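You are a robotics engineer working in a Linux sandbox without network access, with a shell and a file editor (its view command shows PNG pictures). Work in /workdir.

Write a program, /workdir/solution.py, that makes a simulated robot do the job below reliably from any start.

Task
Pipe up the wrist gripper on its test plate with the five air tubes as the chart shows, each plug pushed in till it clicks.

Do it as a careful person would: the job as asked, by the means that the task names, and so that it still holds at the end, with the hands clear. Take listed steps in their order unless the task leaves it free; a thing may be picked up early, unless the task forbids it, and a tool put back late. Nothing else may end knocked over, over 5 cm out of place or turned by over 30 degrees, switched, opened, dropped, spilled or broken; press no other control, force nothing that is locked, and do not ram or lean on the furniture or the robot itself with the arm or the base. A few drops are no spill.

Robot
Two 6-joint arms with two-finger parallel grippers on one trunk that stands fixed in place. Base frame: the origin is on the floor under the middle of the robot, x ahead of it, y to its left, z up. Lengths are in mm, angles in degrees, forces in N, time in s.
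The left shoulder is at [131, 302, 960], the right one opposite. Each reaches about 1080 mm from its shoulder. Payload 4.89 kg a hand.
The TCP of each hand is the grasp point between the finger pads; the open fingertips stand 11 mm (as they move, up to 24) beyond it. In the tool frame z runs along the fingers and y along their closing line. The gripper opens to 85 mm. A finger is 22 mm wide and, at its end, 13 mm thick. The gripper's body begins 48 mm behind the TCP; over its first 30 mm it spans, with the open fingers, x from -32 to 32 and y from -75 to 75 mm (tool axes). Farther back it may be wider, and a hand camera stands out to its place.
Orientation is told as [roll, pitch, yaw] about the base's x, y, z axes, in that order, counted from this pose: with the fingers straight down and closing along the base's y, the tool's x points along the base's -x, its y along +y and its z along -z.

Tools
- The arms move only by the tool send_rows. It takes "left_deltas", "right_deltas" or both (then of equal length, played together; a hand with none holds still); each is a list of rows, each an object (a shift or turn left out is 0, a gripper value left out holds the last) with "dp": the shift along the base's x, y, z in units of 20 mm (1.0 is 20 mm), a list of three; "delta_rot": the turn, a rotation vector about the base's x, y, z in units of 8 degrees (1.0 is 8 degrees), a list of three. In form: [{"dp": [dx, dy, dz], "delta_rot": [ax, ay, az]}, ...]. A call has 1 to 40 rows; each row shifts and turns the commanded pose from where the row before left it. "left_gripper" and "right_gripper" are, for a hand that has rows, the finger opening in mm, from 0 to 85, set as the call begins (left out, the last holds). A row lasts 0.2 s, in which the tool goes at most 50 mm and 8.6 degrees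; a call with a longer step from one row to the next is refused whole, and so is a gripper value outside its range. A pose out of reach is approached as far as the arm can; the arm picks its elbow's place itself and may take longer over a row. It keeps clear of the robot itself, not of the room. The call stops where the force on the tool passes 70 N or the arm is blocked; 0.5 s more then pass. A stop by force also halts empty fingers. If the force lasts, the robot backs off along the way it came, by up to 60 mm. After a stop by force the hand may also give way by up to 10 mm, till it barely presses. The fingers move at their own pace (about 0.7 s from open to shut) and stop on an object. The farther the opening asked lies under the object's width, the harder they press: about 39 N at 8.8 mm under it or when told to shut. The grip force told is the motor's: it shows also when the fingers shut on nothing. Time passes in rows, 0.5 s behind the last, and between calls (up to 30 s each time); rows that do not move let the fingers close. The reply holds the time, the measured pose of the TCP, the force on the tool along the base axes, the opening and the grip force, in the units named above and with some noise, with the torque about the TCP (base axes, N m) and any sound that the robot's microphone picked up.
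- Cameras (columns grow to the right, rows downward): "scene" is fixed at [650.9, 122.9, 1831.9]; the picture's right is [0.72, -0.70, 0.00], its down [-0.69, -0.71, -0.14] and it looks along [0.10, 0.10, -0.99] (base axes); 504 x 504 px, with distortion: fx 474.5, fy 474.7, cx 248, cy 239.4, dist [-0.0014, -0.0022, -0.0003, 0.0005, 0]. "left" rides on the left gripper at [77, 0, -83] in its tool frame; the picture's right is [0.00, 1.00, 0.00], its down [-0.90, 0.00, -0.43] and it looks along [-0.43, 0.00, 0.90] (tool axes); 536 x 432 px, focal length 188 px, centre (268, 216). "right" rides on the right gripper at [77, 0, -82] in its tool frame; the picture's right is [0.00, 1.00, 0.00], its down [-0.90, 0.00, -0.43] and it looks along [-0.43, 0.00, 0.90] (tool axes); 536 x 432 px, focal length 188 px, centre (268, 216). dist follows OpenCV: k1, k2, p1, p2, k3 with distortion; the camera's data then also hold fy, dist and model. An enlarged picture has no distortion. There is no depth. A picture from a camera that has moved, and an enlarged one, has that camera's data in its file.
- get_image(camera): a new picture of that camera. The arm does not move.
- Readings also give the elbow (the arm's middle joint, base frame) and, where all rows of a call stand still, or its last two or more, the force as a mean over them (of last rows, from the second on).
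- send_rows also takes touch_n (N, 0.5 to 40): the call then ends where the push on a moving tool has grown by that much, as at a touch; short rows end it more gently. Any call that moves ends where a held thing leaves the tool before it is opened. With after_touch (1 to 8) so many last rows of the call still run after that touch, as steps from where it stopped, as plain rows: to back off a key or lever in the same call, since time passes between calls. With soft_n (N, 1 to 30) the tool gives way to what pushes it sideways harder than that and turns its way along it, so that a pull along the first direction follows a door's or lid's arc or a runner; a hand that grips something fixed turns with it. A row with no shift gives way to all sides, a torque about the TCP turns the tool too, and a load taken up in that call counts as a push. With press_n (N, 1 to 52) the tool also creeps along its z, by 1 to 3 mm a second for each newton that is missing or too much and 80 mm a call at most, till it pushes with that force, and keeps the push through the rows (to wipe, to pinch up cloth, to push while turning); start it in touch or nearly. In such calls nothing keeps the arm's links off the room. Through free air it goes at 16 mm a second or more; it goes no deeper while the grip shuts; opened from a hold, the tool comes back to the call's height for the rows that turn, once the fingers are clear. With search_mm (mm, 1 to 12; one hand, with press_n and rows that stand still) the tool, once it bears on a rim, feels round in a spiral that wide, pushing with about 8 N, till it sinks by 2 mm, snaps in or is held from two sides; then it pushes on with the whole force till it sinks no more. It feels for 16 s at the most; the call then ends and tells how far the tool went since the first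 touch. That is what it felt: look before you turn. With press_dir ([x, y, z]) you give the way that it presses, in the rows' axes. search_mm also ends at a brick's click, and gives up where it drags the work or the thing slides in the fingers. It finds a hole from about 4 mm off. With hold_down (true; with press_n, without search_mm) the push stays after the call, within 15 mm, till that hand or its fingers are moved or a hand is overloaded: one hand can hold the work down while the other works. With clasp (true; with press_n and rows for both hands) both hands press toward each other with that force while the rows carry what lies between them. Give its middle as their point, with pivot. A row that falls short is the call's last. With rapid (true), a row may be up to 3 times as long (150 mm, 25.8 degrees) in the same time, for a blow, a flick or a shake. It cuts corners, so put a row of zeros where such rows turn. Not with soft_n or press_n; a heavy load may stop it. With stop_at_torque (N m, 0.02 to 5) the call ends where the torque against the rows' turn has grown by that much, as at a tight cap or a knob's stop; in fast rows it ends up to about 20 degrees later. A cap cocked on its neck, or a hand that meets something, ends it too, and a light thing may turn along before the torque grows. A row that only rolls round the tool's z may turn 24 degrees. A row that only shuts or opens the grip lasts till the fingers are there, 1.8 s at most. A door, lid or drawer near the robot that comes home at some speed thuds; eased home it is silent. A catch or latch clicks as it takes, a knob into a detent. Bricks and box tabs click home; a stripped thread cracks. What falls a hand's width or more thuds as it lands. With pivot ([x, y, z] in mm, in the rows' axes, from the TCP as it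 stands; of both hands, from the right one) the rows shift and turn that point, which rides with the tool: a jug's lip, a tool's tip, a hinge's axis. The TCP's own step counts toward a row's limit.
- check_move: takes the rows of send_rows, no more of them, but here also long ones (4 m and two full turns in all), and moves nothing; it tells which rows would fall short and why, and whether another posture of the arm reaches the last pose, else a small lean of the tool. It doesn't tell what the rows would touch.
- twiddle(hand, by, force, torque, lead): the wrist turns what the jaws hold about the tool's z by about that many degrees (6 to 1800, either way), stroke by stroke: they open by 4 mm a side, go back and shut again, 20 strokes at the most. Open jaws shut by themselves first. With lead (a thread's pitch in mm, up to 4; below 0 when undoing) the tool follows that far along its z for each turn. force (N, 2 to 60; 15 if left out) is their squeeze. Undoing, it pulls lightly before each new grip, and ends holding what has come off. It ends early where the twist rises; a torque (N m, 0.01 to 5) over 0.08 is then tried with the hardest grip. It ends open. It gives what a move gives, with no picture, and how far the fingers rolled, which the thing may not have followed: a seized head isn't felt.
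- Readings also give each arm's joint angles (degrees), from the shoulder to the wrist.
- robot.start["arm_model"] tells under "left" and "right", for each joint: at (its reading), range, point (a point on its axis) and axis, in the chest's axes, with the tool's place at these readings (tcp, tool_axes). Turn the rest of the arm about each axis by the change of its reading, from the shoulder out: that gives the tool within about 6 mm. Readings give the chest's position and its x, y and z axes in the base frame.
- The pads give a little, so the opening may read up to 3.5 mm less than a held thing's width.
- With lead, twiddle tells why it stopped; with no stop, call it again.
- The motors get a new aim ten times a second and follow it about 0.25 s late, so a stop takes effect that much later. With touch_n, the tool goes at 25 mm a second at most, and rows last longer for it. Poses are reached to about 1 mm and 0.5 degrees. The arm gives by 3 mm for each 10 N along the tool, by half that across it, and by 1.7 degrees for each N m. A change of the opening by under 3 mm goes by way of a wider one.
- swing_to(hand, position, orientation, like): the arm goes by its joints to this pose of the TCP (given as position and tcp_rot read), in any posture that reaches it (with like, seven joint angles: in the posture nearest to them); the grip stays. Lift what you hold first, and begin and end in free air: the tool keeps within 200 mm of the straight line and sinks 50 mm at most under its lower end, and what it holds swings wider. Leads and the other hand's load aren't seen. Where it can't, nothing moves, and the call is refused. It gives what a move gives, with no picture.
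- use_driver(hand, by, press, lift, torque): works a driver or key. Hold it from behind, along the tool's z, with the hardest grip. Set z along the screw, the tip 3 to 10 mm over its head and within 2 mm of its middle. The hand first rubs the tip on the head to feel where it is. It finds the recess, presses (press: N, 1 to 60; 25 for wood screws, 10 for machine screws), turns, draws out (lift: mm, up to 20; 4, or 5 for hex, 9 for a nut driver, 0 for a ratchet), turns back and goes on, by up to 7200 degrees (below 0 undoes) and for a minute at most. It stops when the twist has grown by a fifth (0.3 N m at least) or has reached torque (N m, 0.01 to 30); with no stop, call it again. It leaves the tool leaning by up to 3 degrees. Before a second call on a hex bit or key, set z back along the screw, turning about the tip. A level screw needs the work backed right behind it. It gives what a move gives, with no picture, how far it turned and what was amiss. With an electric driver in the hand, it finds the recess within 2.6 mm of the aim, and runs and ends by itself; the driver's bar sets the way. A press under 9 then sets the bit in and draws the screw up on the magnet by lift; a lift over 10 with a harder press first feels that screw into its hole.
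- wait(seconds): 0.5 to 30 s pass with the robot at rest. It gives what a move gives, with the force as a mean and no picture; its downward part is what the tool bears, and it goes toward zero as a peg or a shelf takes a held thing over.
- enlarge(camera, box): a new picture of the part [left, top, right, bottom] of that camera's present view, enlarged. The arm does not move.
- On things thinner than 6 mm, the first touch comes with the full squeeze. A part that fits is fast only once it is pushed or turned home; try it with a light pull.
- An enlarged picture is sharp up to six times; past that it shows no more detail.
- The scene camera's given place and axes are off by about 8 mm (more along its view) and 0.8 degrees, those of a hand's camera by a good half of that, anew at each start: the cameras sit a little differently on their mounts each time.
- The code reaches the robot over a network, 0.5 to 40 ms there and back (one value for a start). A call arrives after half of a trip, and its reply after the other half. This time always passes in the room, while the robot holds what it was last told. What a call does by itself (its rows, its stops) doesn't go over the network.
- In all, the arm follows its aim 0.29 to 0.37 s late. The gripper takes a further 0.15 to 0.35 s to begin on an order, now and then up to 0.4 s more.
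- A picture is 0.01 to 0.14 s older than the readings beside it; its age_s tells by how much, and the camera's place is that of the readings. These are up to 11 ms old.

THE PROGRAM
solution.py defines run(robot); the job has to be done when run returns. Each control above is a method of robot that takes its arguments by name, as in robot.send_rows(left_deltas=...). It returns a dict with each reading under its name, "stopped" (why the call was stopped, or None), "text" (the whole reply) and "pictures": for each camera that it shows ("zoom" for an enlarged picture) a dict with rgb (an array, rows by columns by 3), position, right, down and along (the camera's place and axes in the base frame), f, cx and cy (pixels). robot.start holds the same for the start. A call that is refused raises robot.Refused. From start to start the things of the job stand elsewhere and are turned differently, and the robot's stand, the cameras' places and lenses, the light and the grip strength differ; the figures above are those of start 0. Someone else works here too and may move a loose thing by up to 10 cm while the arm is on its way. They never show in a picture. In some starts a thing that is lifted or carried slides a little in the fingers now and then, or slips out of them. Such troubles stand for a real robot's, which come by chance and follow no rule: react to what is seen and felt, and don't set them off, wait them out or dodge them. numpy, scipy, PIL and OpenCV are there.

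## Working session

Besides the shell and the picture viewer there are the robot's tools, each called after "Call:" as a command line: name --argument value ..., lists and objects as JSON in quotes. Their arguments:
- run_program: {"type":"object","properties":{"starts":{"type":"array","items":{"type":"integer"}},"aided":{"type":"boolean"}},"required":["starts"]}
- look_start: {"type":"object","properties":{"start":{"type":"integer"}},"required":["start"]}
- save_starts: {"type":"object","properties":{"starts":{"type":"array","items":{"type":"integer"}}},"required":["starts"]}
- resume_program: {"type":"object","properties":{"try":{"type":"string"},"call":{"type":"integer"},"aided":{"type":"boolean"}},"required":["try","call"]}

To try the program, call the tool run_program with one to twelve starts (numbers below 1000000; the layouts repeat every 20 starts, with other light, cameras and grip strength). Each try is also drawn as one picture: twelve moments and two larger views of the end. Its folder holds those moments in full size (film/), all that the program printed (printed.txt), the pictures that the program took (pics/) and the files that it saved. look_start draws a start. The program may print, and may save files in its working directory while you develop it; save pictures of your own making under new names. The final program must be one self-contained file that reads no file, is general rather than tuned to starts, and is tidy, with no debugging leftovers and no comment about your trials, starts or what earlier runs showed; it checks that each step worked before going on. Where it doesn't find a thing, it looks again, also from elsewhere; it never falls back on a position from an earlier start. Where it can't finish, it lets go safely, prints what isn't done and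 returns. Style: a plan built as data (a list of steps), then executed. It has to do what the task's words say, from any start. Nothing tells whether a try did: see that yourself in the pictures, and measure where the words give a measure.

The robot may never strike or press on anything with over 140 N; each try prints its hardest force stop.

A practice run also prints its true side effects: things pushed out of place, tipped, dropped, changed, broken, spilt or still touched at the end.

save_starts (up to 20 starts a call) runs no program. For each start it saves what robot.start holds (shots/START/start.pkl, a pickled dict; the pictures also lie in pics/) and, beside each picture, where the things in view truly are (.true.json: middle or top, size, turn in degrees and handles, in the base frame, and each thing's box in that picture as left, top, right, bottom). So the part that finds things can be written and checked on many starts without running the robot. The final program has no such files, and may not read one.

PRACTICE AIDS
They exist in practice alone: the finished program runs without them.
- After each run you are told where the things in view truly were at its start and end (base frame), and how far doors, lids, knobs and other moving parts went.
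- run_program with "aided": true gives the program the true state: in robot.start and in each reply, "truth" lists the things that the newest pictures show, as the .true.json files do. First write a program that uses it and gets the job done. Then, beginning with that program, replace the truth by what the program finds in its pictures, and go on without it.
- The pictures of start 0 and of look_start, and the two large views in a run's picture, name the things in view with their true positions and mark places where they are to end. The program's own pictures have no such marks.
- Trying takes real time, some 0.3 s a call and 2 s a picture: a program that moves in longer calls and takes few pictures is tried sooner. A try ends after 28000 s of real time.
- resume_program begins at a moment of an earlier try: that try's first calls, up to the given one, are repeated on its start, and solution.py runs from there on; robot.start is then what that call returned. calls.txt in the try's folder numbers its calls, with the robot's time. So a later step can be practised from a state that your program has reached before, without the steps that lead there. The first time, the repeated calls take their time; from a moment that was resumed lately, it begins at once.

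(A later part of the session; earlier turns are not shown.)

View /workdir/runs/047_start321/film.png

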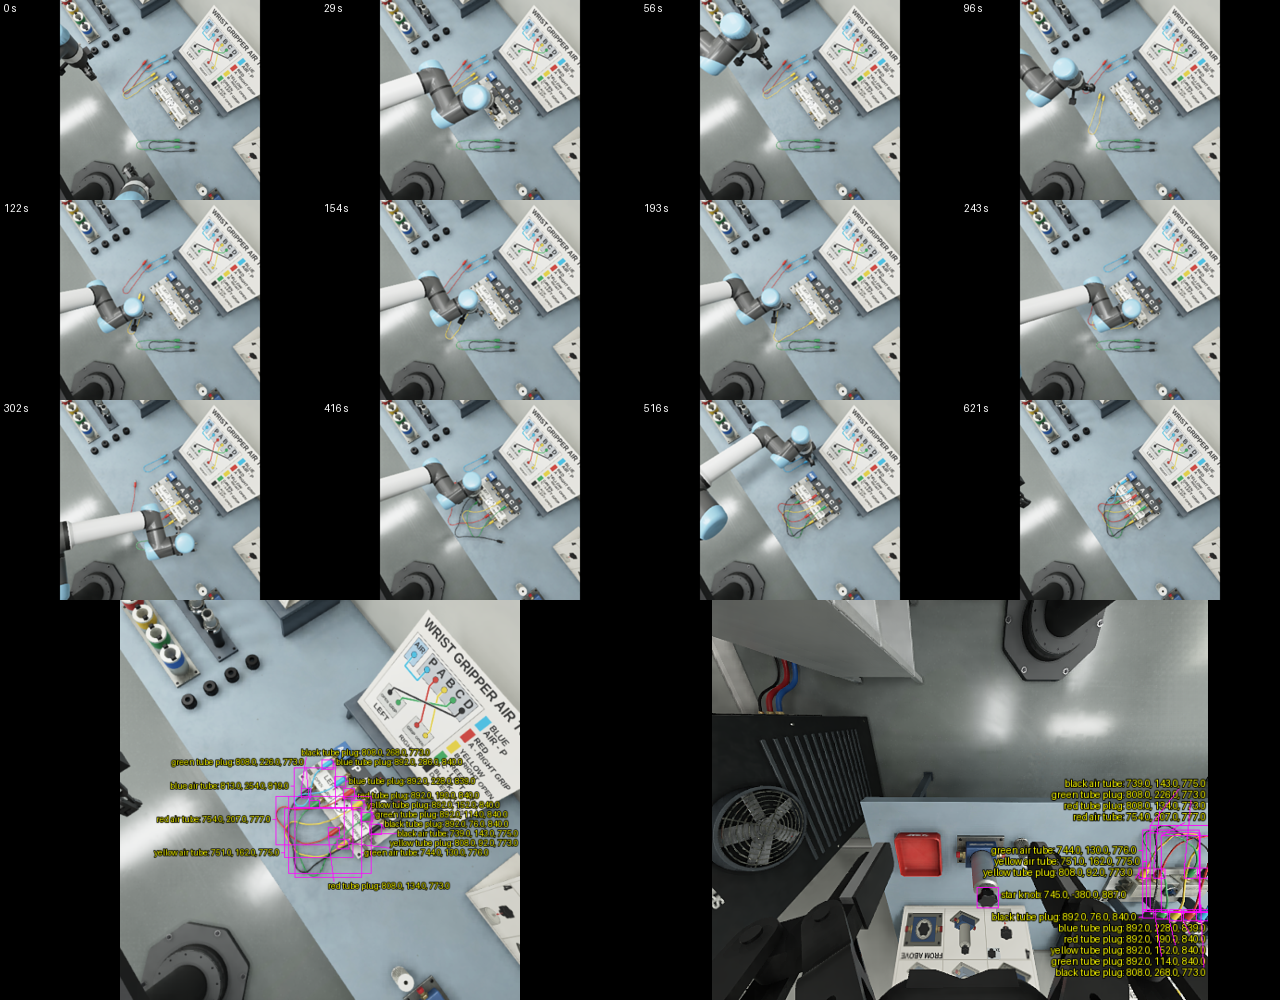

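```bash
cd /workdir && sed -n 1,420p solution.py
```

```text
"""Pipes up the wrist gripper on its test plate with five air tubes.

Lengths are in mm, angles in degrees, forces in N. All planning is done in the rig's frame, which is
measured at the outset: its origin lies between the mouths of the gripper's ports, x points into the
ports, y to the left and z up.
"""
from dataclasses import dataclass, replace

import cv2
import numpy as np
from numpy.lib.stride_tricks import sliding_window_view
from scipy.optimize import least_squares
from scipy.spatial.distance import cdist
from scipy.spatial.transform import Rotation

# The piping chart, in stages of connections (tube, port). A tube arches from the manifold over the gripper's ports,
# so those that it will cover come first. No loose end is left lying where the next tubes are drawn across.
STAGES = [
    [('yellow', 'RIGHT OPEN'), ('red', 'RIGHT GRIP'), ('yellow', 'B')],
    [('green', 'LEFT GRIP'), ('green', 'C')],
    [('black', 'LEFT OPEN'), ('black', 'D')],
    [('red', 'A')],
    [('blue', 'AIR'), ('blue', 'P')],
]
CONNECTIONS = [connection for stage in STAGES for connection in stage]

# Each step names a method of Job and gives its arguments.
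PLAN = [
    ('locate_rig',),
    ('calibrate_right',),
    ('make_room', CONNECTIONS[0][0]),
    *[('plug_in', stage) for stage in STAGES],
    ('make_good', CONNECTIONS),
]

TUBE_LENGTHS = {'blue': 280, 'red': 450, 'yellow': 450, 'green': 450, 'black': 450}
COLOURS = list(TUBE_LENGTHS)

# The rig's build: the mouths of its ports, and its solid parts as boxes (lowest and highest corner).
PORTS = {name: np.array(place, float) for name, place in {
    'LEFT OPEN': (0, 88, 0), 'LEFT GRIP': (0, 46, 0), 'RIGHT GRIP': (0, -46, 0), 'RIGHT OPEN': (0, -88, 0),
    'AIR': (84, 106, 67), 'P': (84, 48, 67), 'A': (84, 10, 67), 'B': (84, -28, 67), 'C': (84, -66, 67),
    'D': (84, -104, 67)}.items()}
BENCH = -33.0
BENCH_HEIGHT = 750.0  # a usual bench's, only to aim the first look
RIG = {
    'plate': ((-2, -145, BENCH), (148, 145, -25)),
    'left ports': ((0, 34, -25), (18, 100, 12)),
    'right ports': ((0, -100, -25), (18, -34, 12)),
    'gripper': ((18, -118, -25), (69, 118, 17.5)),
    'jaws': ((22, -139, -25), (65, 139, 8)),
    'flange': ((23, -20, -25), (64, 20, 20)),
    'manifold ports': ((84, -116, -25), (102, 118, 79)),
    'manifold': ((102, -123, -25), (143, 127, 83)),
    'valves': ((143, -100, -25), (170, 10, 83)),
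}
# The hands keep to the clear part of the bench around the rig; the charts and other fixtures stand beyond it.
BEYOND = [((229, -700, BENCH), (400, 260, 330)), ((170, -700, BENCH), (400, -375, 330)),
          ((-220, -700, BENCH), (400, -415, 130)), ((-220, 490, BENCH), (400, 700, 130))]
WORK_AREA = ((-185, -330, BENCH - 5), (150, 440, 100))
HANDY_AREA = ((-130, -300, BENCH - 5), (120, 420, 0))
LANE = ((-150, -128, BENCH - 5), (0, 128, 100))  # in front of the rig, where the tubes will hang
ON_RIG = ((0, -150, -10), (100, 150, 100))
CLEAR_HEIGHT = 135.0

# A plug as circles (place along its axis from the barrel's front, radius).
BARREL = ((0, 6.5), (-0.5, 7), (-25, 7), (-29.7, 4))
STEM = ((0, 3), (13.5, 3), (14, 2.5))
RADIUS, STEM_LENGTH, TUBE_RADIUS = 7.0, 14.0, 2.0
HOLD = -15.5  # where the pads' middle takes the barrel
PACE = 8.0  # between the points of a tube's course
PLUG_POINTS = 5  # so many of them a plug takes up
TUBE_FRICTION, PLUG_FRICTION = 1e-5, 3e-5  # on the bench, for each 16 mm, over the bending stiffness
# Hues against the bench's own colour, as log(red / green) + j log(blue / green).
HUES = {'blue': -0.63 + 0.13j, 'red': 0.98 - 0.1j, 'yellow': 0.15 - 0.8j, 'green': -0.63 - 0.49j, 'steel': 0.1 - 0.1j}

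DOWN = np.diag([-1.0, 1.0, -1.0])
X, Y, Z = np.eye(3)


class Trouble(Exception):
    """A step did not work out."""


def turn(*vector):
    return Rotation.from_rotvec(np.radians(vector)).as_matrix()


def turn_vector(matrix):
    return np.degrees(Rotation.from_matrix(matrix).as_rotvec())


def attitude(yaw=0.0, tilt=0.0, roll=0.0):
    """Tool axes with the fingers pointing down, leaning forward by tilt and heading along yaw."""
    return turn(0, 0, yaw) @ turn(0, -tilt, 0) @ turn(roll, 0, 0) @ DOWN


def unit(vector):
    return vector / np.linalg.norm(vector, axis=-1, keepdims=True)


def heading(yaw):
    return np.stack([np.cos(np.radians(yaw)), np.sin(np.radians(yaw)), np.zeros_like(yaw)], -1)


def bearing(vector):
    return np.degrees(np.arctan2(vector[..., 1], vector[..., 0]))


def wrap(angle, period=360):
    return (angle + period / 2) % period - period / 2


def grid(*axes):
    return np.stack(np.meshgrid(*axes, indexing='ij'), -1).astype(float)


def sample(image, uv):
    """Interpolates an image at pixel positions; what lies outside of it reads as its border."""
    uv = np.asarray(uv, np.float32)
    count = uv.size // 2
    rows = np.resize(uv, (count // 1024 + 1, 1024, 2))
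    values = cv2.remap(image, rows, None, cv2.INTER_LINEAR, borderMode=cv2.BORDER_REPLICATE)
    return values.reshape((-1,) + image.shape[2:])[:count].reshape(uv.shape[:-1] + image.shape[2:])


def ramp(value, low, high):
    return np.clip((value - low) / (high - low), 0, 1)


def within(points, boxes, margin=0.0):
    """Which points lie in any of the boxes."""
    inside = np.zeros(points.shape[:-1], bool)
    for low, high in boxes:
        inside |= ((points > np.subtract(low, margin)) & (points < np.add(high, margin))).all(-1)
    return inside


def other_colours(colour):
    return [other for other in COLOURS if other != colour]


class Frame:
    """The rig's frame within the robot's base frame."""

    def __init__(self):
        self.origin, self.axes = np.zeros(3), np.eye(3)

    def shift(self, offset, yaw):
        self.origin, self.axes = self.origin + self.axes @ offset, self.axes @ turn(0, 0, yaw)

    def from_base(self, position, axes):
        return self.axes.T @ (position - self.origin), self.axes.T @ axes

    def to_base(self, position, axes):
        return self.origin + self.axes @ position, self.axes @ axes


class View:
    """A picture and the camera that took it (axes: right, down, along)."""

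    def __init__(self, picture, position, axes, bench_colour=None):
        self.rgb, self.bench_colour = picture['rgb'].astype(np.float32), bench_colour
        self.f, self.centre = picture['f'], np.array([picture['cx'], picture['cy']])
        self.position, self.axes, self.maps = position, axes, {}

    def project(self, points):
        local = (np.asarray(points) - self.position) @ self.axes
        return self.centre + self.f * local[..., :2] / np.maximum(local[..., 2:], 1.0)

    def onto(self, point, height):
        """Where the line of sight through a point meets a level plane."""
        ray = point - self.position
        return self.position + ray * (height - self.position[2]) / ray[..., 2:]

    def shows(self, uv):
        return ((uv >= 0) & (uv <= np.array(self.rgb.shape[1::-1]) - 1)).all(-1)

    def read(self, image, points, unseen=0.0):
        """The values of an image of this view at points in space."""
        uv = self.project(points)
        return np.where(self.shows(uv).T, sample(image, uv).T, unseen).T

    def likeness(self, colour):
        """How much each pixel looks like a tube of this colour, or like a plug's steel stem, from 0 to 1."""
        if colour not in self.maps:
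            red, green, blue = np.log((cv2.GaussianBlur(self.rgb, (0, 0), 0.6) + 8) / (self.bench_colour + 8)).T
            hue, light = red - green + 1j * (blue - green), np.max([red, green, blue], 0)
            if colour == 'black':  # it is a little warmer than the shadows on the bench
                dark = light + 3 * (blue - red)
                thin = cv2.morphologyEx(dark, cv2.MORPH_BLACKHAT, np.ones((9, 9)))  # blur makes thin things paler
                thin *= 0.5 + 0.6 * ramp(cv2.dilate(np.abs(hue), np.ones((5, 5))), 0.45, 0.25)  # not a tube's shadow
                like = ramp(light, -0.25, -0.55) * ramp(dark - thin, -0.8, -1.2) * ramp(np.abs(hue), 0.45, 0.3)
                gloss = ramp(blue - red, -0.06, -0.12) * ramp(np.abs(hue), 0.45, 0.3)  # a streak along the barrel
                like = np.maximum(like, gloss * cv2.morphologyEx(like, cv2.MORPH_CLOSE, np.ones((13, 13))))
            elif colour == 'steel':
                like = ramp(light, -1.0, -0.6) * ramp(np.abs(hue - HUES[colour]), 0.3, 0.15)
            else:
                hue = hue / HUES[colour]
                like = ramp(hue.real, 0.25, 0.65) * ramp(np.abs(np.angle(hue, deg=True)), 26, 16)
            self.maps[colour] = np.ascontiguousarray(like.T, np.float32)
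        return self.maps[colour]

    def hidden(self, points, boxes, margin):
        """Which points lie in or behind any of the boxes."""
        rays = points - self.position + 1e-9
        behind = np.zeros(points.shape[:-1], bool)
        for low, high in boxes:
            near, far = ((np.add(side, pad) - self.position) / rays for side, pad in ((low, -margin), (high, margin)))
            behind |= np.minimum(near, far).max(-1) < np.minimum(np.maximum(near, far).min(-1), 1)
        return behind


class Chain:
    """An arm's kinematics, to tell which poses it reaches."""

    def __init__(self, model, chest):
        joints = [i for i, axis in enumerate(model['axis']) if any(axis)]
        self.rest, self.limits, self.axes, points = (
            np.array(model[key], float)[joints] for key in ('at', 'range', 'axis', 'point'))
        self.points, self.tcp, self.tool = points + chest, model['tcp'] + chest, np.array(model['tool_axes']).T
        self.limits[2, 0] = 15  # the elbow stays bent

    def forward(self, angles):
        axes, shift, points, directions = np.eye(3), np.zeros(3), [], []
        turns = Rotation.from_rotvec(self.axes * np.radians(angles - self.rest)[:, None]).as_matrix()
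        for joint, point, axis in zip(turns, self.points, self.axes):
            points.append(axes @ point + shift)
            directions.append(axes @ axis)
            shift, axes = shift + axes @ (point - joint @ point), axes @ joint
        return axes @ self.tcp + shift, axes @ self.tool, np.array(points), np.array(directions)

    def reaches(self, position, axes):
        angles = self.rest
        for _ in range(30):
            tcp, tool, points, directions = self.forward(angles)
            error = np.r_[position - tcp, 300 * np.radians(turn_vector(axes @ tool.T))]
            if np.linalg.norm(error) < 1:
                return True
            jacobian = np.r_[np.cross(directions, tcp - points).T, 300 * directions.T]
            step = np.degrees(jacobian.T @ np.linalg.solve(jacobian @ jacobian.T + 100 * np.eye(6), error))
            angles = np.clip(angles + step * min(1, 20 / np.abs(step).max()), *self.limits.T)
        return False


class Arm:
    """One arm with its gripper and camera, commanded in the rig's frame."""

    CAMERA_PLACE = np.array([77.0, 0.0, -82.5])
    CAMERA_AXES = turn(0, -25.5, 0) @ turn(0, 0, 90)

    def __init__(self, robot, name, frame):
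        self.robot, self.name, self.frame, self.reply = robot, name, frame, robot.start
        self.chest = np.array(robot.start['chest position'], float)
        self.chain = Chain(robot.start['arm_model'][name], self.chest)
        self.lens = robot.start['pictures'][name]
        self.mount = np.zeros(6)  # how the camera sits off its nominal place: a shift and a turn
        self.commanded = self.measured
        self.bench_colour = None
        self.clicks = self.pops = 0

    @property
    def measured(self):
        angles = self.reply[self.name + '_tcp_rot']
        return (np.array(self.reply[self.name + '_position'], float),
                Rotation.from_euler('xyz', angles, degrees=True).as_matrix() @ DOWN)

    @property
    def pose(self):
        return self.frame.from_base(*self.measured)

    @property
    def aim(self):
        return self.frame.from_base(*self.commanded)

    @property
    def width(self):
        return self.reply[self.name + '_gripper_width']

    @property
    def force(self):
        return self.frame.axes.T @ self.reply[self.name + '_ft_force']

    def reaches(self, position, axes):
        return self.chain.reaches(*self.frame.to_base(position, axes))

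    def wrist_turn(self, position, axes):
        """How far a pose (base frame) has the hand turned against the arm's own heading."""
        return wrap(bearing(axes[:, 1]) - 90 - bearing(position - self.chain.points[0]))

    def move(self, position, axes=None, step=45.0, rest=0, grip=None, **options):
        """Goes straight to a pose, by step mm a row, and tells whether the move ran to its end."""
        goal = self.frame.to_base(np.asarray(position, float), self.aim[1] if axes is None else axes)
        swing = self.wrist_turn(*goal) - self.wrist_turn(*self.commanded)
        if abs(swing) > 160:  # the shorter way round might take the wrist against its stop
            for _ in range(2):
                self.move(self.aim[0], turn(0, 0, swing / 3) @ self.aim[1])
        shift, twist = goal[0] - self.commanded[0], turn_vector(goal[1] @ self.commanded[1].T)
        count = int(max(np.linalg.norm(shift) / step, np.linalg.norm(twist) / 8)) + 1
        rows = [{'dp': list(shift / count / 20), 'delta_rot': list(twist / count / 8)}] * count + [{}] * rest
        if grip is not None:
            options[self.name + '_gripper'] = grip
        for first in range(0, len(rows), 40):
            self.reply = self.robot.send_rows(**{self.name + '_deltas': rows[first:first + 40]}, **options)
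            text = self.reply['text']
            sounds = ' '.join(line for line in text.splitlines() if 'heard' in line)
            self.clicks += 'snap' in sounds or 'click' in sounds
            self.pops += 'pop' in sounds
            if self.reply['stopped'] or 'out of reach' in text or 'search_mm' in options:
                self.commanded = self.measured
                return False
        self.commanded = goal
        return True

    def nudge(self, offset, **options):
        return self.move(self.aim[0] + offset, **options)

    def settle_at(self, position, tolerance):
        """Corrects the small error that a move leaves."""
        for _ in range(4):
            error = position - self.pose[0]
            if (np.abs(error) < tolerance).all():
                return
            self.nudge(error, rest=1)
        if np.linalg.norm(position - self.pose[0]) > 2:
            raise Trouble(f'the {self.name} hand did not get to its place')

    def grip(self, opening):
        self.nudge(np.zeros(3), grip=opening, rest=4)
        return self.width

    def camera(self, position, axes, mount=None):
        mount = self.mount if mount is None else mount
        return position + axes @ (self.CAMERA_PLACE + mount[:3]), axes @ turn(*mount[3:]) @ self.CAMERA_AXES

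    def look(self, target, zoom):
        """An enlarged picture around a point."""
        size = np.array(self.lens['rgb'].shape[1::-1])
        middle = View(self.lens, *self.camera(*self.pose)).project(target)
        corner = np.clip(middle - size / zoom / 2, 0, size - size / zoom)
        box = [round(float(value)) for value in (*corner, *(corner + size / zoom))]
        picture = self.robot.enlarge(camera=self.name, box=box)['pictures']['zoom']
        view = View(picture, *self.camera(*self.pose), self.bench_colour)
        view.hand = self.measured
        return view

    def travel(self, position, axes, **options):
        """Goes to a pose by way of a height that is clear of the rig and its tubes."""
        here = self.aim[0]
        if np.linalg.norm((position - here)[:2]) > 1 and min(here[2], position[2]) < CLEAR_HEIGHT:
            if here[2] < CLEAR_HEIGHT:
                self.move([*here[:2], CLEAR_HEIGHT])
            if position[2] < CLEAR_HEIGHT:
                self.move([*position[:2], CLEAR_HEIGHT], axes)
        return self.move(position, axes, **options)

    def park(self):
        side = 1 if self.name == 'left' else -1
        self.travel(*self.frame.from_base(self.chest + (480, 440 * side, 100), DOWN))


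# Spots on and before the rig (their x, y and z values), with their brightness and blueness against the bench.
LOOKS = [
    (np.linspace(24, 62, 4), np.r_[-105:-28:6j, 28:105:6j], 17, (0.3, -0.4)),
    ([4, 40, 75], [-138, 138], -25, (0.3, -0.4)),
    ([108, 122, 137], np.linspace(-115, 75, 12), 83, (-0.6, -0.35)),
    ([108, 116, 130, 137], np.linspace(90, 122, 5), 83, (-0.4, 1.3)),
    ([150, 160], [-90, -76, -15, 0], 80, (-0.9, -0.4)),
    ([-45, -25], np.linspace(-130, 130, 12), BENCH, (0, 0)),
]


def spot_rig(picture):
    """The rough place and heading of the rig (base frame), from the look of its top in a picture."""
    view = View(picture, picture['position'], np.array([picture[key] for key in ('right', 'down', 'along')]).T)
    tones = cv2.GaussianBlur(np.log(view.rgb + 8), (0, 0), 0.8)
    tones = np.dstack([tones[..., 1], 3 * (tones[..., 2] - tones[..., 0])])
    spots, expected = map(np.array, zip(*[(spot, tone) for xs, ys, z, tone in LOOKS
                                          for spot in grid(xs, ys, [z]).reshape(-1, 3)]))
    expected = np.float32(expected - expected.mean(0))
    pitch, best = 6, (0,)
    origins = grid(np.arange(400, 1300, pitch), np.arange(-700, 700, pitch), [BENCH_HEIGHT - BENCH])[:, :, 0]
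    layers = {z: cv2.GaussianBlur(sample(tones, view.project(origins + z * Z)), (0, 0), 1) for z in set(spots[:, 2])}
    for yaw in range(-39, 40, 3):
        offsets = np.round(spots @ turn(0, 0, yaw).T / pitch).astype(int)
        seen = np.array([np.roll(layers[z], -offset[:2], (0, 1)) for z, offset in zip(spots[:, 2], offsets)])
        seen -= seen.mean(0)
        spread = np.sqrt(np.einsum('nijc,nijc->ij', seen, seen) + 0.02 * len(spots))
        scores = np.einsum('nijc,nc->ij', seen, expected) / spread / np.linalg.norm(expected)
        if scores.max() > best[0]:
            best = scores.max(), origins.reshape(-1, 3)[scores.argmax()], yaw
    if best[0] < 0.8:
        raise Trouble('the picture does not show it')
    return best[1], turn(0, 0, best[2])


def ring_scores(view, centre, reach, pitch):
    """How much each point near centre, in the plane of the ports' mouths, looks like a bore in a blue ring."""
    offsets = np.arange(-7, 7.01, pitch)
    radius = np.hypot(offsets[None], offsets[:, None])
    template = cv2.GaussianBlur((radius > 4.2).astype(np.float32), (0, 0), 0.5 / pitch)
    plane = centre + grid([0], *[np.arange(-half - 7, half + 7.01, pitch) for half in reach])[0]
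    blueness = view.read(view.rgb[..., 2] - view.rgb[..., 0], plane)
    disc = np.float32(radius < 6.8)
    template = (template - template[disc > 0].mean()) * disc
    mean, square = (cv2.matchTemplate(image, disc, cv2.TM_CCORR) / disc.sum() for image in (blueness, blueness ** 2))
    spread = np.sqrt((np.maximum(square - mean ** 2, 0) + 4) * disc.sum())
    edge = len(offsets) // 2
    scores = cv2.matchTemplate(blueness, template, cv2.TM_CCORR) / spread / np.linalg.norm(template)
    return np.float32(scores), plane[edge:-edge, edge:-edge]


def find_ring(view, port, reach):
    """The pixel of a port's mouth, or None if it doesn't show."""
    scores, plane = ring_scores(view, port, (reach, reach), 0.25)
    if scores.max() < 0.8:
        return None
    weights = np.maximum(scores - scores.max() + 0.04, 0)
    return view.project(np.tensordot(weights, plane, 2) / weights.sum())
```

```bash
cd /workdir && sed -n 421,900p solution.py
```

```text
def match_ports(view):
    """The shift and turn of the rig's frame that best lays all ports on rings in a view."""
    ports = np.array(list(PORTS.values()))
    marks = np.ones(view.rgb.shape[:2], np.uint8)
    for depth in (-30, 10, 60, 110):
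        scores, plane = ring_scores(view, np.array([depth, 0, 0.8 * depth]), (220, 110), 0.5)
        for u, v in view.project(plane[(scores > 0.82) & (scores == cv2.dilate(scores, np.ones((15, 15))))]):
            cv2.circle(marks, (round(u), round(v)), 0, 0)
    nearness = np.exp(-(cv2.distanceTransform(marks, cv2.DIST_L2, 5).clip(0, 50) / 7) ** 2)
    shifts = grid(*[np.arange(-half, half + 1, 4) for half in (56, 100, 56)]).reshape(-1, 1, 3)
    best = (0,)
    for yaw in np.arange(-8, 8.1, 2):
        count = view.read(nearness, shifts + ports @ turn(0, 0, yaw).T).sum(1)
        if count.max() > best[0]:
            best = count.max(), shifts[count.argmax(), 0], yaw
    if best[0] < 5.5:
        raise Trouble('the ports are not in sight')
    return best[1:]


def adjust(arm, sightings, rig_too):
    """Fits the camera's mount, and with rig_too the rig's frame, to the rings that were sighted."""
    def errors(x):
        shift, axes = x[6:9] * rig_too, turn(0, 0, x[9] * rig_too)
        misses = [x[:3] / 20, x[3:6] / 2, x[6:] / 100]
        for view, ports, pixels in sightings:
            view.position, view.axes = arm.camera(*arm.frame.from_base(*view.hand), x[:6])
            misses.append((view.project(ports @ axes.T + shift) - pixels).ravel())
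        return np.concatenate(misses)

    fit = least_squares(errors, np.r_[arm.mount, np.zeros(4)], loss='soft_l1', f_scale=0.3)
    arm.mount = fit.x[:6]
    arm.frame.shift(fit.x[6:9] * rig_too, fit.x[9] * rig_too)
    return np.median(np.abs(fit.fun[10:]))


def survey(arm, poses, rig_too):
    """Looks at the ports from several sides to calibrate a hand's camera, and with rig_too to locate the rig."""
    ports, sightings = np.array(list(PORTS.values())), []
    for yaw, tilt, spin, distance in poses:
        axes = attitude(yaw, tilt)
        sight = axes @ turn(0, -15, 0) @ Z
        axes = turn(*sight * spin) @ axes
        target = ports[ports[:, 2] == 0].mean(0) if distance < 200 else ports.mean(0)
        position = target - distance * sight - axes @ arm.CAMERA_PLACE
        if not arm.reaches(position, axes):
            continue
        arm.move(position, axes, rest=2, grip=85)
        view = arm.look(target, 2)
        if rig_too and not sightings:
            arm.frame.shift(*match_ports(view))
            view.position, view.axes = arm.camera(*arm.pose)
        rings = [(port, find_ring(view, port, 16 if len(sightings) < 3 else 6)) for port in ports]
        rings = [ring for ring in rings if ring[1] is not None]
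        if len(rings) >= 2:
            sightings.append((view, *map(np.array, zip(*rings))))
            error = adjust(arm, sightings, rig_too)
    if len(sightings) < 3 or error > 0.5:
        raise Trouble(f'the {arm.name} camera did not get the ports into sight')
    bench = grid(np.arange(-120, -10, 3), np.arange(-250, 250, 3), [BENCH]).reshape(-1, 3)
    pixels = [(view.rgb, view.project(bench), view) for view, _, _ in sightings]
    arm.bench_colour = np.median(np.concatenate([sample(rgb, uv)[view.shows(uv)] for rgb, uv, view in pixels]), 0)


@dataclass
class Plug:
    """A plug's pose: the middle of its barrel's front face, and the heading and rise of its stem."""
    front: np.ndarray
    yaw: float
    pitch: float = 0.0
    score: float = 0.0  # how clearly it shows: about 1 for a plug in full view

    @property
    def axes(self):
        return turn(0, 0, self.yaw) @ turn(0, -self.pitch, 0)

    @property
    def vector(self):
        return np.r_[self.front, self.yaw, self.pitch]

    def at(self, along):
        return self.front + along * self.axes[:, 0]

    def moved(self, change):
        return Plug(self.front + change[:3], self.yaw + change[3], self.pitch + change[4])


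def plug_filter(yaw, pitch):
    """Weights that respond to a barrel with a tube behind it and nothing of its colour beside or ahead of it."""
    along, across, _ = (grid(*[np.arange(-42, 42.1, pitch)] * 2, [0])[:, :, 0] @ turn(0, 0, yaw)).T
    along, across = along.T, np.abs(across.T)
    zones = [(1.0, (np.abs(along) < 11) & (across > 2.5) & (across < 6.5)),
             (-0.5, (np.abs(along) < 16) & (across > 11) & (across < 15)),
             (-0.4, (along > 19) & (along < 30) & (across < 5)),
             (-0.2, (along < -22) & (along > -32) & (across > 5) & (across < 9)),
             (0.25, (along < -20) & (along > -38) & (across < 2.5))]
    return np.float32(sum(weight * zone / zone.sum() for weight, zone in zones))


def spot_plugs(views, colour, middle, half, heights, screens):
    """Rough poses of the plugs that all views show around middle, likeliest first. Screens are boxes to ignore."""
    pitch, yaws = 1.5, np.arange(-180, 180, 15)
    filters = np.stack([plug_filter(yaw, pitch) for yaw in yaws], -1)
    found = []
    for height in heights:
        plane = grid(*[np.arange(c - h, c + h, pitch) for c, h in zip(middle, half)], [height])[:, :, 0]
        overhead = np.min([view.read(view.likeness(colour), plane) for view in views], 0).astype(np.float32)
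        for view in views:
            overhead[overhead > 0] *= ~view.hidden(plane[overhead > 0], screens, 1.5)
        solid = cv2.dilate(cv2.blur(cv2.erode(overhead, np.ones((4, 4))), (5, 5)), np.ones((5, 5)))
        places = (solid > 0.2) & (cv2.blur(overhead, (25, 25)) < 0.8)  # thicker than a tube, yet no broad patch
        windows = sliding_window_view(np.pad(overhead, len(filters) // 2), filters.shape[:2])
        scores = np.zeros((*overhead.shape, len(yaws)), np.float32)
        scores[places] = np.tensordot(windows[places], filters)
        best = scores.max(-1) - 0.3 * ramp(solid, 0.5, 0.2)
        for i, j in np.argwhere((best > 0.65) & (best == cv2.dilate(best, np.ones((9, 9))))):
            yaw = float(yaws[scores[i, j].argmax()])
            found.append(Plug(plane[i, j] + 13.5 * heading(yaw), yaw, score=best[i, j]))
    plugs = []
    for plug in sorted(found, key=lambda plug: -plug.score):
        if all(np.linalg.norm((plug.at(-13) - other.at(-13))[:2]) > 11 for other in plugs):
            plugs.append(plug)
    return plugs


def outline(view, plug, circles, count=70):
    """Points (in the plug's axes) along the outline of a part of a plug, and the picture's outward normals there."""
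    angles = np.linspace(0, 2 * np.pi, 48, endpoint=False)
    points = np.concatenate([np.c_[0 * angles + along, radius * np.cos(angles), radius * np.sin(angles)]
                             for along, radius in circles])
    uv = view.project(plug.front + points @ plug.axes.T)
    hull = cv2.convexHull(np.float32(uv), returnPoints=False).ravel()
    hull = np.r_[hull, hull[0]]
    sides = np.diff(uv[hull], axis=0)
    lengths = np.r_[0, np.cumsum(np.linalg.norm(sides, axis=1))]
    stations = (np.arange(count) + 0.5) / count * lengths[-1]
    normals = unit(sides[np.searchsorted(lengths, stations) - 1] @ [[0, -1], [1, 0]])
    return np.array([np.interp(stations, lengths, points[hull, k]) for k in range(3)]).T, normals


def find_edges(view, colour, plug, reach, held):
    """Where a barrel's colour or a stem's steel ends, within reach mm of its expected outline."""
    points, normals = outline(view, plug, STEM if colour == 'steel' else BARREL)
    if held:  # the pads darken the barrel's flanks, and the barrel hides the stem's root
        seen = points[:, 0] > 9 if colour == 'steel' else np.abs(points[:, 1]) < 6.3
        points, normals = points[seen], normals[seen]
    scale = view.f / ((plug.front - view.position) @ view.axes[:, 2])
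    offsets = np.arange(-reach - 1, reach + 1.01, 0.0625)
    uv = view.project(plug.front + points @ plug.axes.T)
    lines = uv[:, None] + scale * offsets[:, None] * normals[:, None]
    like, tones = sample(view.likeness(colour), lines), sample(np.sqrt(cv2.GaussianBlur(view.rgb, (0, 0), 0.8)), lines)
    inner, outer = like[:, 4:-28], like[:, 28:-4]
    drop = inner * (1 - 0.6 * outer) if colour == 'steel' else np.maximum(inner - outer, 0)
    if colour == 'black':  # its shadow looks black too, but is lighter
        drop = np.maximum(drop, inner * ramp(tones[:, 28:-4, 2] / (tones[:, 4:-28, 2] + 0.1), 1.08, 1.25))
    strength = drop * np.linalg.norm(tones[:, 18:-14] - tones[:, 14:-18], axis=-1)
    peak = (strength * np.exp(-0.5 * (offsets[16:-16] / reach) ** 2)).argmax(1)
    good = drop[np.arange(len(peak)), peak] > 0.33
    return view, points[good], normals[good] / scale, (uv + scale * offsets[16 + peak, None] * normals)[good], len(good)


def fit_plug(plug, views, colour, expected=None, reaches=(6, 4, 3, 2, 1.5, 1)):
    """Refines a plug's pose on its outline, and gives the share of the outline that matches.

    A lying plug takes two views. For one that the fingers hold, one view and the expected pose are enough.
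    """
    held = expected is not None
    anchor, leeway = (expected, (12, 3, 3, 3, 25)) if held else (plug, (40, 40, 40, 90, 60))
    for reach in reaches:
        edges = [find_edges(view, part, plug, reach, held) for view in views for part in (colour, 'steel')[:1 + held]]

        def misses(change):
            moved = plug.moved(change)
            return [((view.project(moved.front + points @ moved.axes.T) - pixels) * normals).sum(1)
                    for view, points, normals, pixels, _ in edges]

        def errors(change):
            return np.concatenate(misses(change) + [(plug.vector + change - anchor.vector) / leeway / 4])

        change = least_squares(errors, np.zeros(5), loss='cauchy', f_scale=0.25 * reach).x
        matches = [(np.abs(miss) < 0.6 * reach).sum() / edge[-1] for miss, edge in zip(misses(change), edges)]
        plug = plug.moved(change)
    return plug, np.mean(matches) if held else min(matches)


def fit_held(expected, view, colour):
    """Like fit_plug, for a plug between the fingers that may have slid or turned there."""
    reaches = (3, 2, 1, 0.5)
    fits = [fit_plug(expected, [view], colour, expected, reaches[skip:]) for skip in (0, 2)]
    if max(match for _, match in fits) < 0.87:
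        for along, pitch in grid([-5, 0, 5], [-24, -12, 0, 12, 24]).reshape(-1, 2):
            guess = Plug(expected.at(HOLD + along), 0.0, expected.pitch + pitch)
            guess.front = guess.at(-HOLD)
            fits.append(fit_plug(guess, [view], colour, expected, reaches))
    return max(fits, key=lambda fit: fit[1] - 0.002 * abs(fit[0].pitch - expected.pitch) - 0.01 * abs(fit[0].yaw))


def snagged_side(view, plug, colour):
    """On which side of a held plug's stem another tube shows, where the barrel would pinch it: 1, -1 or 0 for none."""
    for side in (-1, 1):
        strip = grid(np.arange(1, 24), side * np.linspace(3.5, 9, 8), [-5]).reshape(-1, 3)
        if any(view.read(view.likeness(other), plug.front + strip @ plug.axes.T).mean() > 0.035
               for other in ('red', 'yellow', 'green') if other != colour):
            return side
    return 0


def trace_tube(view, colour, start, yaw):
    """Follows a tube through a view from a point on it, and gives its course as if it lay on the bench."""
    point, like = view.onto(start, BENCH + TUBE_RADIUS), view.likeness(colour)
    like = like - cv2.morphologyEx(like, cv2.MORPH_OPEN, np.ones((17, 17)))  # broad patches are no tubes
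    bends, stretch = np.arange(-45, 46, 5.0), np.arange(2, 12.1, 2)[:, None]
    course, faint = [point], 0
    while len(course) < TUBE_LENGTHS[colour] / PACE + 10 and faint < 3:
        first = point + heading(yaw + bends)[:, None, None] * stretch
        second = first[:, :, -1:] + heading(yaw + bends[:, None] + bends)[:, :, None] * stretch
        score = sum(view.read(like, leg).mean(-1) for leg in (first, second)) / 2
        best = (score - 0.002 * np.abs(bends[:, None]) - 0.002 * np.abs(bends)).max(1).argmax()
        faint = faint + 1 if score[best].max() < 0.3 else 0
        yaw += bends[best]
        point = point + PACE * heading(yaw)
        course.append(point)
    return np.array(course[:len(course) - faint])


def raise_course(course, views, colour):
    """Lifts the points of a course that was traced in one view to the heights at which a second view shows them."""
    heights = np.arange(BENCH + TUBE_RADIUS, 100, 2.0)
    points = views[0].onto(course[:, None], heights[:, None])
    misfit = 0.003 * (heights - heights[0]) - views[1].read(views[1].likeness(colour), points)
    bending = 0.015 * (heights[:, None] - heights) ** 2
    totals = [misfit[0]]
    for row in misfit[1:]:
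        totals.append(row + (totals[-1] + bending).min(1))
    levels = [totals[-1].argmin()]
    for total in totals[-2::-1]:
        levels.append((total + bending[levels[-1]]).argmin())
    return points[np.arange(len(course)), levels[::-1]]


def fit_tube(view, colour, point, yaw):
    """A point on the tube and its heading there, next to where it is expected, or None if it isn't there."""
    lines = grid(np.arange(-12, 12.1, 0.5), np.arange(-24, 25, 4)).reshape(-1, 2)
    middles, ahead = point + lines[:, :1] * heading(yaw + 90), heading(yaw + lines[:, 1])
    strips = middles[:, None] + ahead[:, None] * np.arange(-12, 13, 2)[:, None]
    aside = heading(yaw + lines[:, 1] + 90)[:, None]
    score = sum(weight * view.read(view.likeness(colour), strips + offset * aside).mean(1)
                for offset, weight in ((-6, -0.3), (-1.3, 0.4), (0, 0.2), (1.3, 0.4), (6, -0.3)))
    best = (score - 0.01 * np.abs(lines[:, 0])).argmax()
    return (middles[best], yaw + lines[best, 1]) if score[best] > 0.35 else None


def interruptions(view, colour, course):
    """The points along a course at which the tube's colour doesn't show."""
    line = np.linspace(course[:-1], course[1:], 8, endpoint=False, axis=1).reshape(-1, 3)
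    across = heading(bearing(np.gradient(line, axis=0)) + 90)[:, None] * np.arange(-3, 3.1, 0.75)[:, None]
    return line[view.read(view.likeness(colour), line[:, None] + across, 1.0).max(1) < 0.52]


def clutter(views, middle, yaw, along, across, merge):
    """The share that tubes and plugs cover of two level strips, one on each side of a line."""
    half = grid(np.arange(*along, 2), np.arange(*across, 1.5), [0]).reshape(-1, 3)
    points = np.r_[middle[:2], max(middle[2] - 3, BENCH + 3)] + np.r_[half, half * (1, -1, 1)] @ turn(0, 0, yaw).T
    colours = other_colours('black') if within(middle, [ON_RIG]) else COLOURS  # the rig has black parts of its own
    return merge([np.max([view.read(view.likeness(colour), points, 0.3) for colour in colours], 0)
                  for view in views], 0).mean()


def room_map(view, colours):
    """Gives a function that tells how far points on the bench lie from the nearest tube of these colours."""
    corner, pitch = np.array([-214, -480]), 2
    plane = grid(np.arange(corner[0], 230, pitch), np.arange(corner[1], 560, pitch), [BENCH + 3])[:, :, 0]
    taken = np.zeros(plane.shape[:2], bool)
    for colour in colours:
        taken |= view.read(view.likeness(colour), plane) > 0.5
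    taken[taken] = ~view.hidden(plane[taken], RIG.values(), 5)
    distances = pitch * np.minimum(cv2.distanceTransform(np.uint8(~taken), cv2.DIST_L2, 3), 500)
    return lambda points: sample(distances, ((points[..., :2] - corner) / pitch)[..., ::-1])


def drawn(nodes, frictions, pinches, shifts, twists, steps=7):
    """Where the nodes of a tube (x + jy) come to lie after each of a batch of pulls.

    The tube is a springy rod that slides on the bench; the frictions are given against its bending stiffness.
    """
    count, links = len(pinches), len(nodes) - 1
    lengths, rest = np.abs(np.diff(nodes)), np.unwrap(np.angle(np.diff(nodes)))
    spans = np.tri(links + 1, links, -1)
    spans = (spans - spans[pinches][:, None]) * lengths
    # The unknowns are the turn of each link and the shift of the pinched node.
    bends = np.diff(np.eye(links, links + 2), axis=0)
    stiffness = bends.T * np.where(np.abs(np.diff(rest)) > 0.45, 0.3, 1) @ bends / lengths.mean()  # a kink is softer
    lifted = np.abs(np.arange(links + 1) - pinches[:, None]) < 7
    driven = np.eye(links + 2)[pinches] + np.r_[np.zeros(links), 1, 1]
    drive = np.c_[np.tile(np.radians(twists)[:, None], links), shifts.real, shifts.imag] / steps
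    state, slides = np.zeros((count, links + 2)), np.ones((count, links + 1))
    for grip in [1000] * steps + [0, 0]:
        rates = np.concatenate([1j * spans * np.exp(1j * (rest + state[:, None, :links])),
                                np.tile([1, 1j], (count, links + 1, 1))], -1)
        rates, slides = np.concatenate([rates.real, rates.imag], 1), slides + 5
        rubbing = frictions * ~(lifted & (grip > 0))
        for _ in range(3):
            drag = rates.transpose(0, 2, 1) * np.tile(rubbing / (slides + 0.1), 2)[:, None] @ rates
            change = np.linalg.solve(stiffness + drag + grip * driven[:, None] * np.eye(links + 2),
                                     (grip * driven * drive - state @ stiffness)[..., None])
            slides = np.hypot(*np.split((rates @ change)[..., 0], 2, axis=1))
        state += change[..., 0] / np.maximum(np.abs(change[:, :links]).max(1) / 0.4, 1)
    places = (spans * np.exp(1j * (rest + state[:, None, :links]))).sum(-1)
    return places + (nodes[pinches] + state[:, links:] @ (1, 1j))[:, None]


def after_pulls(course, anchors, indices, shifts, twists):
    """Every second point of a course after each of a batch of pulls; anchors holds its other end, if that is fixed."""
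    points = course[::2]
    frictions = np.full(len(points), TUBE_FRICTION)
    frictions[:3] = PLUG_FRICTION
    for anchor in anchors:  # it leaves the port straight and curves round to the end of the course
        share = np.linspace(0, 1, 11)[1:, None]
        bow = (1 - share) ** 2 * points[-1] + 2 * share * (1 - share) * (anchor - 110 * X) + share ** 2 * anchor
        points, frictions = np.r_[points, bow], np.r_[frictions, np.zeros(8), 1, 1]
    frictions[-3:] = np.maximum(frictions[-3:], PLUG_FRICTION)
    nodes = drawn(points @ (1, 1j, 0), frictions, indices // 2, shifts @ (1, 1j, 0), twists)[:, :len(course[::2])]
    return np.stack([nodes.real, nodes.imag, np.full(nodes.shape, BENCH + RADIUS)], -1)


# Camera poses for the surveys: heading, tilt, spin about the line of sight, distance.
SURVEYS = {
    'left': [(0, 35, 0, 330), (0, 40, 60, 260), (30, 40, 0, 240), (0, 58, 0, 260), (-30, 40, 0, 240),
             (0, 40, -60, 260), (0, 45, 0, 230), (0, 20, 0, 160), (0, 15, 0, 260)],
    'right': [(10, 45, 0, 300), (35, 40, 0, 250), (20, 45, 50, 290), (20, 58, 0, 250), (20, 45, -50, 290)],
}
# Places from which the left camera overlooks the bench; the first two show all of it, the third one faces the rig.
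LOOKOUTS = np.array([(-135, 260, 320), (-135, -190, 320), (-190, 10, 330), (-110, 380, 360), (-170, -280, 380)], float)

FINGERTIP, FINGER_HALF_WIDTH = 23.6, 11.0
OPENING, TUBE_OPENING = 20.0, 12.0
BARREL_WIDTHS, TUBE_WIDTHS = (11, 15.4), (0.8, 5.5)  # what the opening reads when the fingers hold one
LOW, HIGH = 0.8, 4.7  # the fingertips' clearance over a free bench, and over one on which tubes lie
LEANS = (0, 5, 10, 15)  # how far the hand may lean forward against a plug that it takes
LOOK_HEIGHT = 85.0
SHED_HEIGHT = 230.0  # no loop of tube that clings to a finger can follow it so high
DRAG_HEIGHT, OFF_RIG_HEIGHT, HOIST_HEIGHT = 15.0, 65.0, 285.0  # by so much a pinched tube is lifted
STAND_OFF, FREE_DEPTH = 8.0, 6.5  # a stem waits so far before a bore, and goes so far into it without force
OVERDRIVE = 8.0  # so far beyond a stop the hand is sent, to push on it with some 25 N
SEATED, LATCHED = 1.8, 3.5  # the gap up to which a plug is right home, and up to which its catch still holds it


def box_points(low, high):
    return grid(*[np.linspace(a, b, int((b - a) / 9) + 2) for a, b in zip(low, high)]).reshape(-1, 3)


def hand_bulk(opening):
    """Points that fill the hand, in tool axes: fingers, knuckles, links, body, connector and camera."""
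    finger, knuckle, link = opening / 2 + np.array([13, 33, 63])
    return np.concatenate([box_points(*box) for box in (
        ((-11, -finger, -13), (11, finger, FINGERTIP)), ((-13, -knuckle, -36), (13, knuckle, -13)),
        ((-14, -link, -95), (14, link, -36)), ((-38, -40, -160), (38, 40, -50)), ((-57, -25, -120), (-35, 25, -85)),
        ((62, -22, -117), (97, 22, -84)))])


HANDS = {opening: hand_bulk(opening) for opening in (OPENING, TUBE_OPENING)}


def floor_under(point, yaw, opening):
    """The height of the bench under the fingertips, or of the gripper's top if they come down on that."""
    corner = np.array([FINGER_HALF_WIDTH, opening / 2 + 13, 0])
    tips = point * (1, 1, 0) + box_points(-corner, corner) @ turn(0, 0, yaw).T
    parts = [RIG[name] for name in ('gripper', 'jaws', 'flange')]
    return max([BENCH] + [high[2] for low, high in parts if within(tips, [(low, high)], 3).any()])


@dataclass
class Sighting:
    score: float
    plugs: list
    view: View


@dataclass
class Grasp:
    arm: Arm
    position: np.ndarray
    axes: np.ndarray
    lean: float
    slack: float  # how much higher the fingers would still take hold


@dataclass
class Pull:
    """A way to move a loose tube: pinch it at point, lift it, take it to goal and turn it by twist."""
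    cost: float
    colour: str
    point: np.ndarray
    goal: np.ndarray
    yaw: float
    twist: float
    plug: Plug  # where its plug should then lie
    lift: np.ndarray
    lead: np.ndarray  # from where, against the goal, the hand comes down


class Space:
    """The room that the rig and the other tubes leave for moving a tube. Its methods rate moves by costs."""

    def __init__(self, view, others, hanging, obstacles):
        self.room, self.hanging, self.obstacles = room_map(view, others), room_map(view, hanging), obstacles

    def nearness(self, points, margin):
        return ramp(self.room(points), margin, 0).mean(-1)

    def sweeping(self, starts, ends, low=True):
        """For going straight from starts to ends. Only what goes low meets the tubes that lie loose."""
        tracks = np.linspace(starts, ends, 14, axis=1)
        return np.linalg.norm(ends - starts, axis=-1) * (
            3 * low * self.nearness(tracks, 16) + 8 * ramp(self.hanging(tracks), 20, 0).mean(-1)
            + 2 * within(tracks, self.obstacles, 8).mean(-1))

    def lying(self, courses, side):
        """For coming to lie along these courses. A tube that waits for its turn is to keep well to a side (1 or -1)."""
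        barrels = courses[:, 1]
        tubes = (600 * self.nearness(courses, 30) + 250 * self.nearness(courses[:, :4], 45)
                 + 120 * ramp(self.room(courses).min(-1), 20, 8))
        fixtures = 30 * within(courses, self.obstacles + BEYOND, 8).sum(-1) + 120 * within(barrels, self.obstacles, 45)
        overhang = 2 * np.maximum(-270 - courses[..., 0].min(-1), 0) + 0.3 * np.abs(barrels[:, 0] + 20)
        in_the_way = 3 * np.maximum(260 - side * courses[..., 1], 0).mean(-1) + 40 * within(courses, [LANE], 25).sum(-1)
        return tubes + fixtures + overhang + abs(side) * in_the_way


def count_near(point, others, distance):
    return sum(np.linalg.norm((point - other)[:2]) < distance for other in others)


def is_short(colour):
    """Whether a tube can be lifted right off the bench."""
    return TUBE_LENGTHS[colour] < 1.5 * HOIST_HEIGHT


def tube_yaws(course):
    return bearing(np.gradient(course, axis=0))


def bending(course):
    """By how much a course turns to the left in all."""
    return wrap(np.diff(tube_yaws(course))).sum()


def tangling(course, after):
    """The cost of pulls after which a loose tube's two legs lie too close, or would have passed through each other."""
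    gaps = np.linalg.norm(after[:, :6, None] - after[:, None, -7:], axis=-1)
    states = np.r_[course[None, ::2], after]
    sides = np.cross(states[:, 0] - states[:, 2], states[:, -2] - states[:, 1])[:, 2]
    crossed = sides[1:] * sides[0] < 0
    return 8 * np.maximum(42 - gaps[:, 1].min(-1), 0) + 10 * np.maximum(15 - gaps.min((1, 2)), 0) + 300 * crossed


def list_pulls(colour, course, indices, goals, twists, after, costs, lifts, leads):
    yaws = wrap(tube_yaws(course), 180)
    plugs = [Plug(points[0], bearing(points[0] - points[2])) for points in after]
    return [Pull(cost, colour, course[i], goal, yaws[i], twist, plug, lift, lead)
            for cost, i, goal, twist, plug, lift, lead in zip(costs, indices, goals, twists, plugs, lifts, leads)
            if within(plug.front, [HANDY_AREA])]


class Job:
    def __init__(self, robot):
        self.robot, self.frame = robot, Frame()
        self.left, self.right = (Arm(robot, name, self.frame) for name in ('left', 'right'))
        self.arms = [self.left]  # those whose cameras are calibrated
        self.entered = {}  # port: the colour of the plug that sticks in it
        self.clicked = set()
        self.last_seen = {}  # colour: place
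        self.pinched = []  # places at which tubes have been pulled
        self.mouth = np.zeros(3)  # of the present step's port
        self.leans = LEANS  # those with which the hand reaches it
        self.random = np.random.default_rng(0)

    # Getting one's bearings

    def wide_pictures(self):
```

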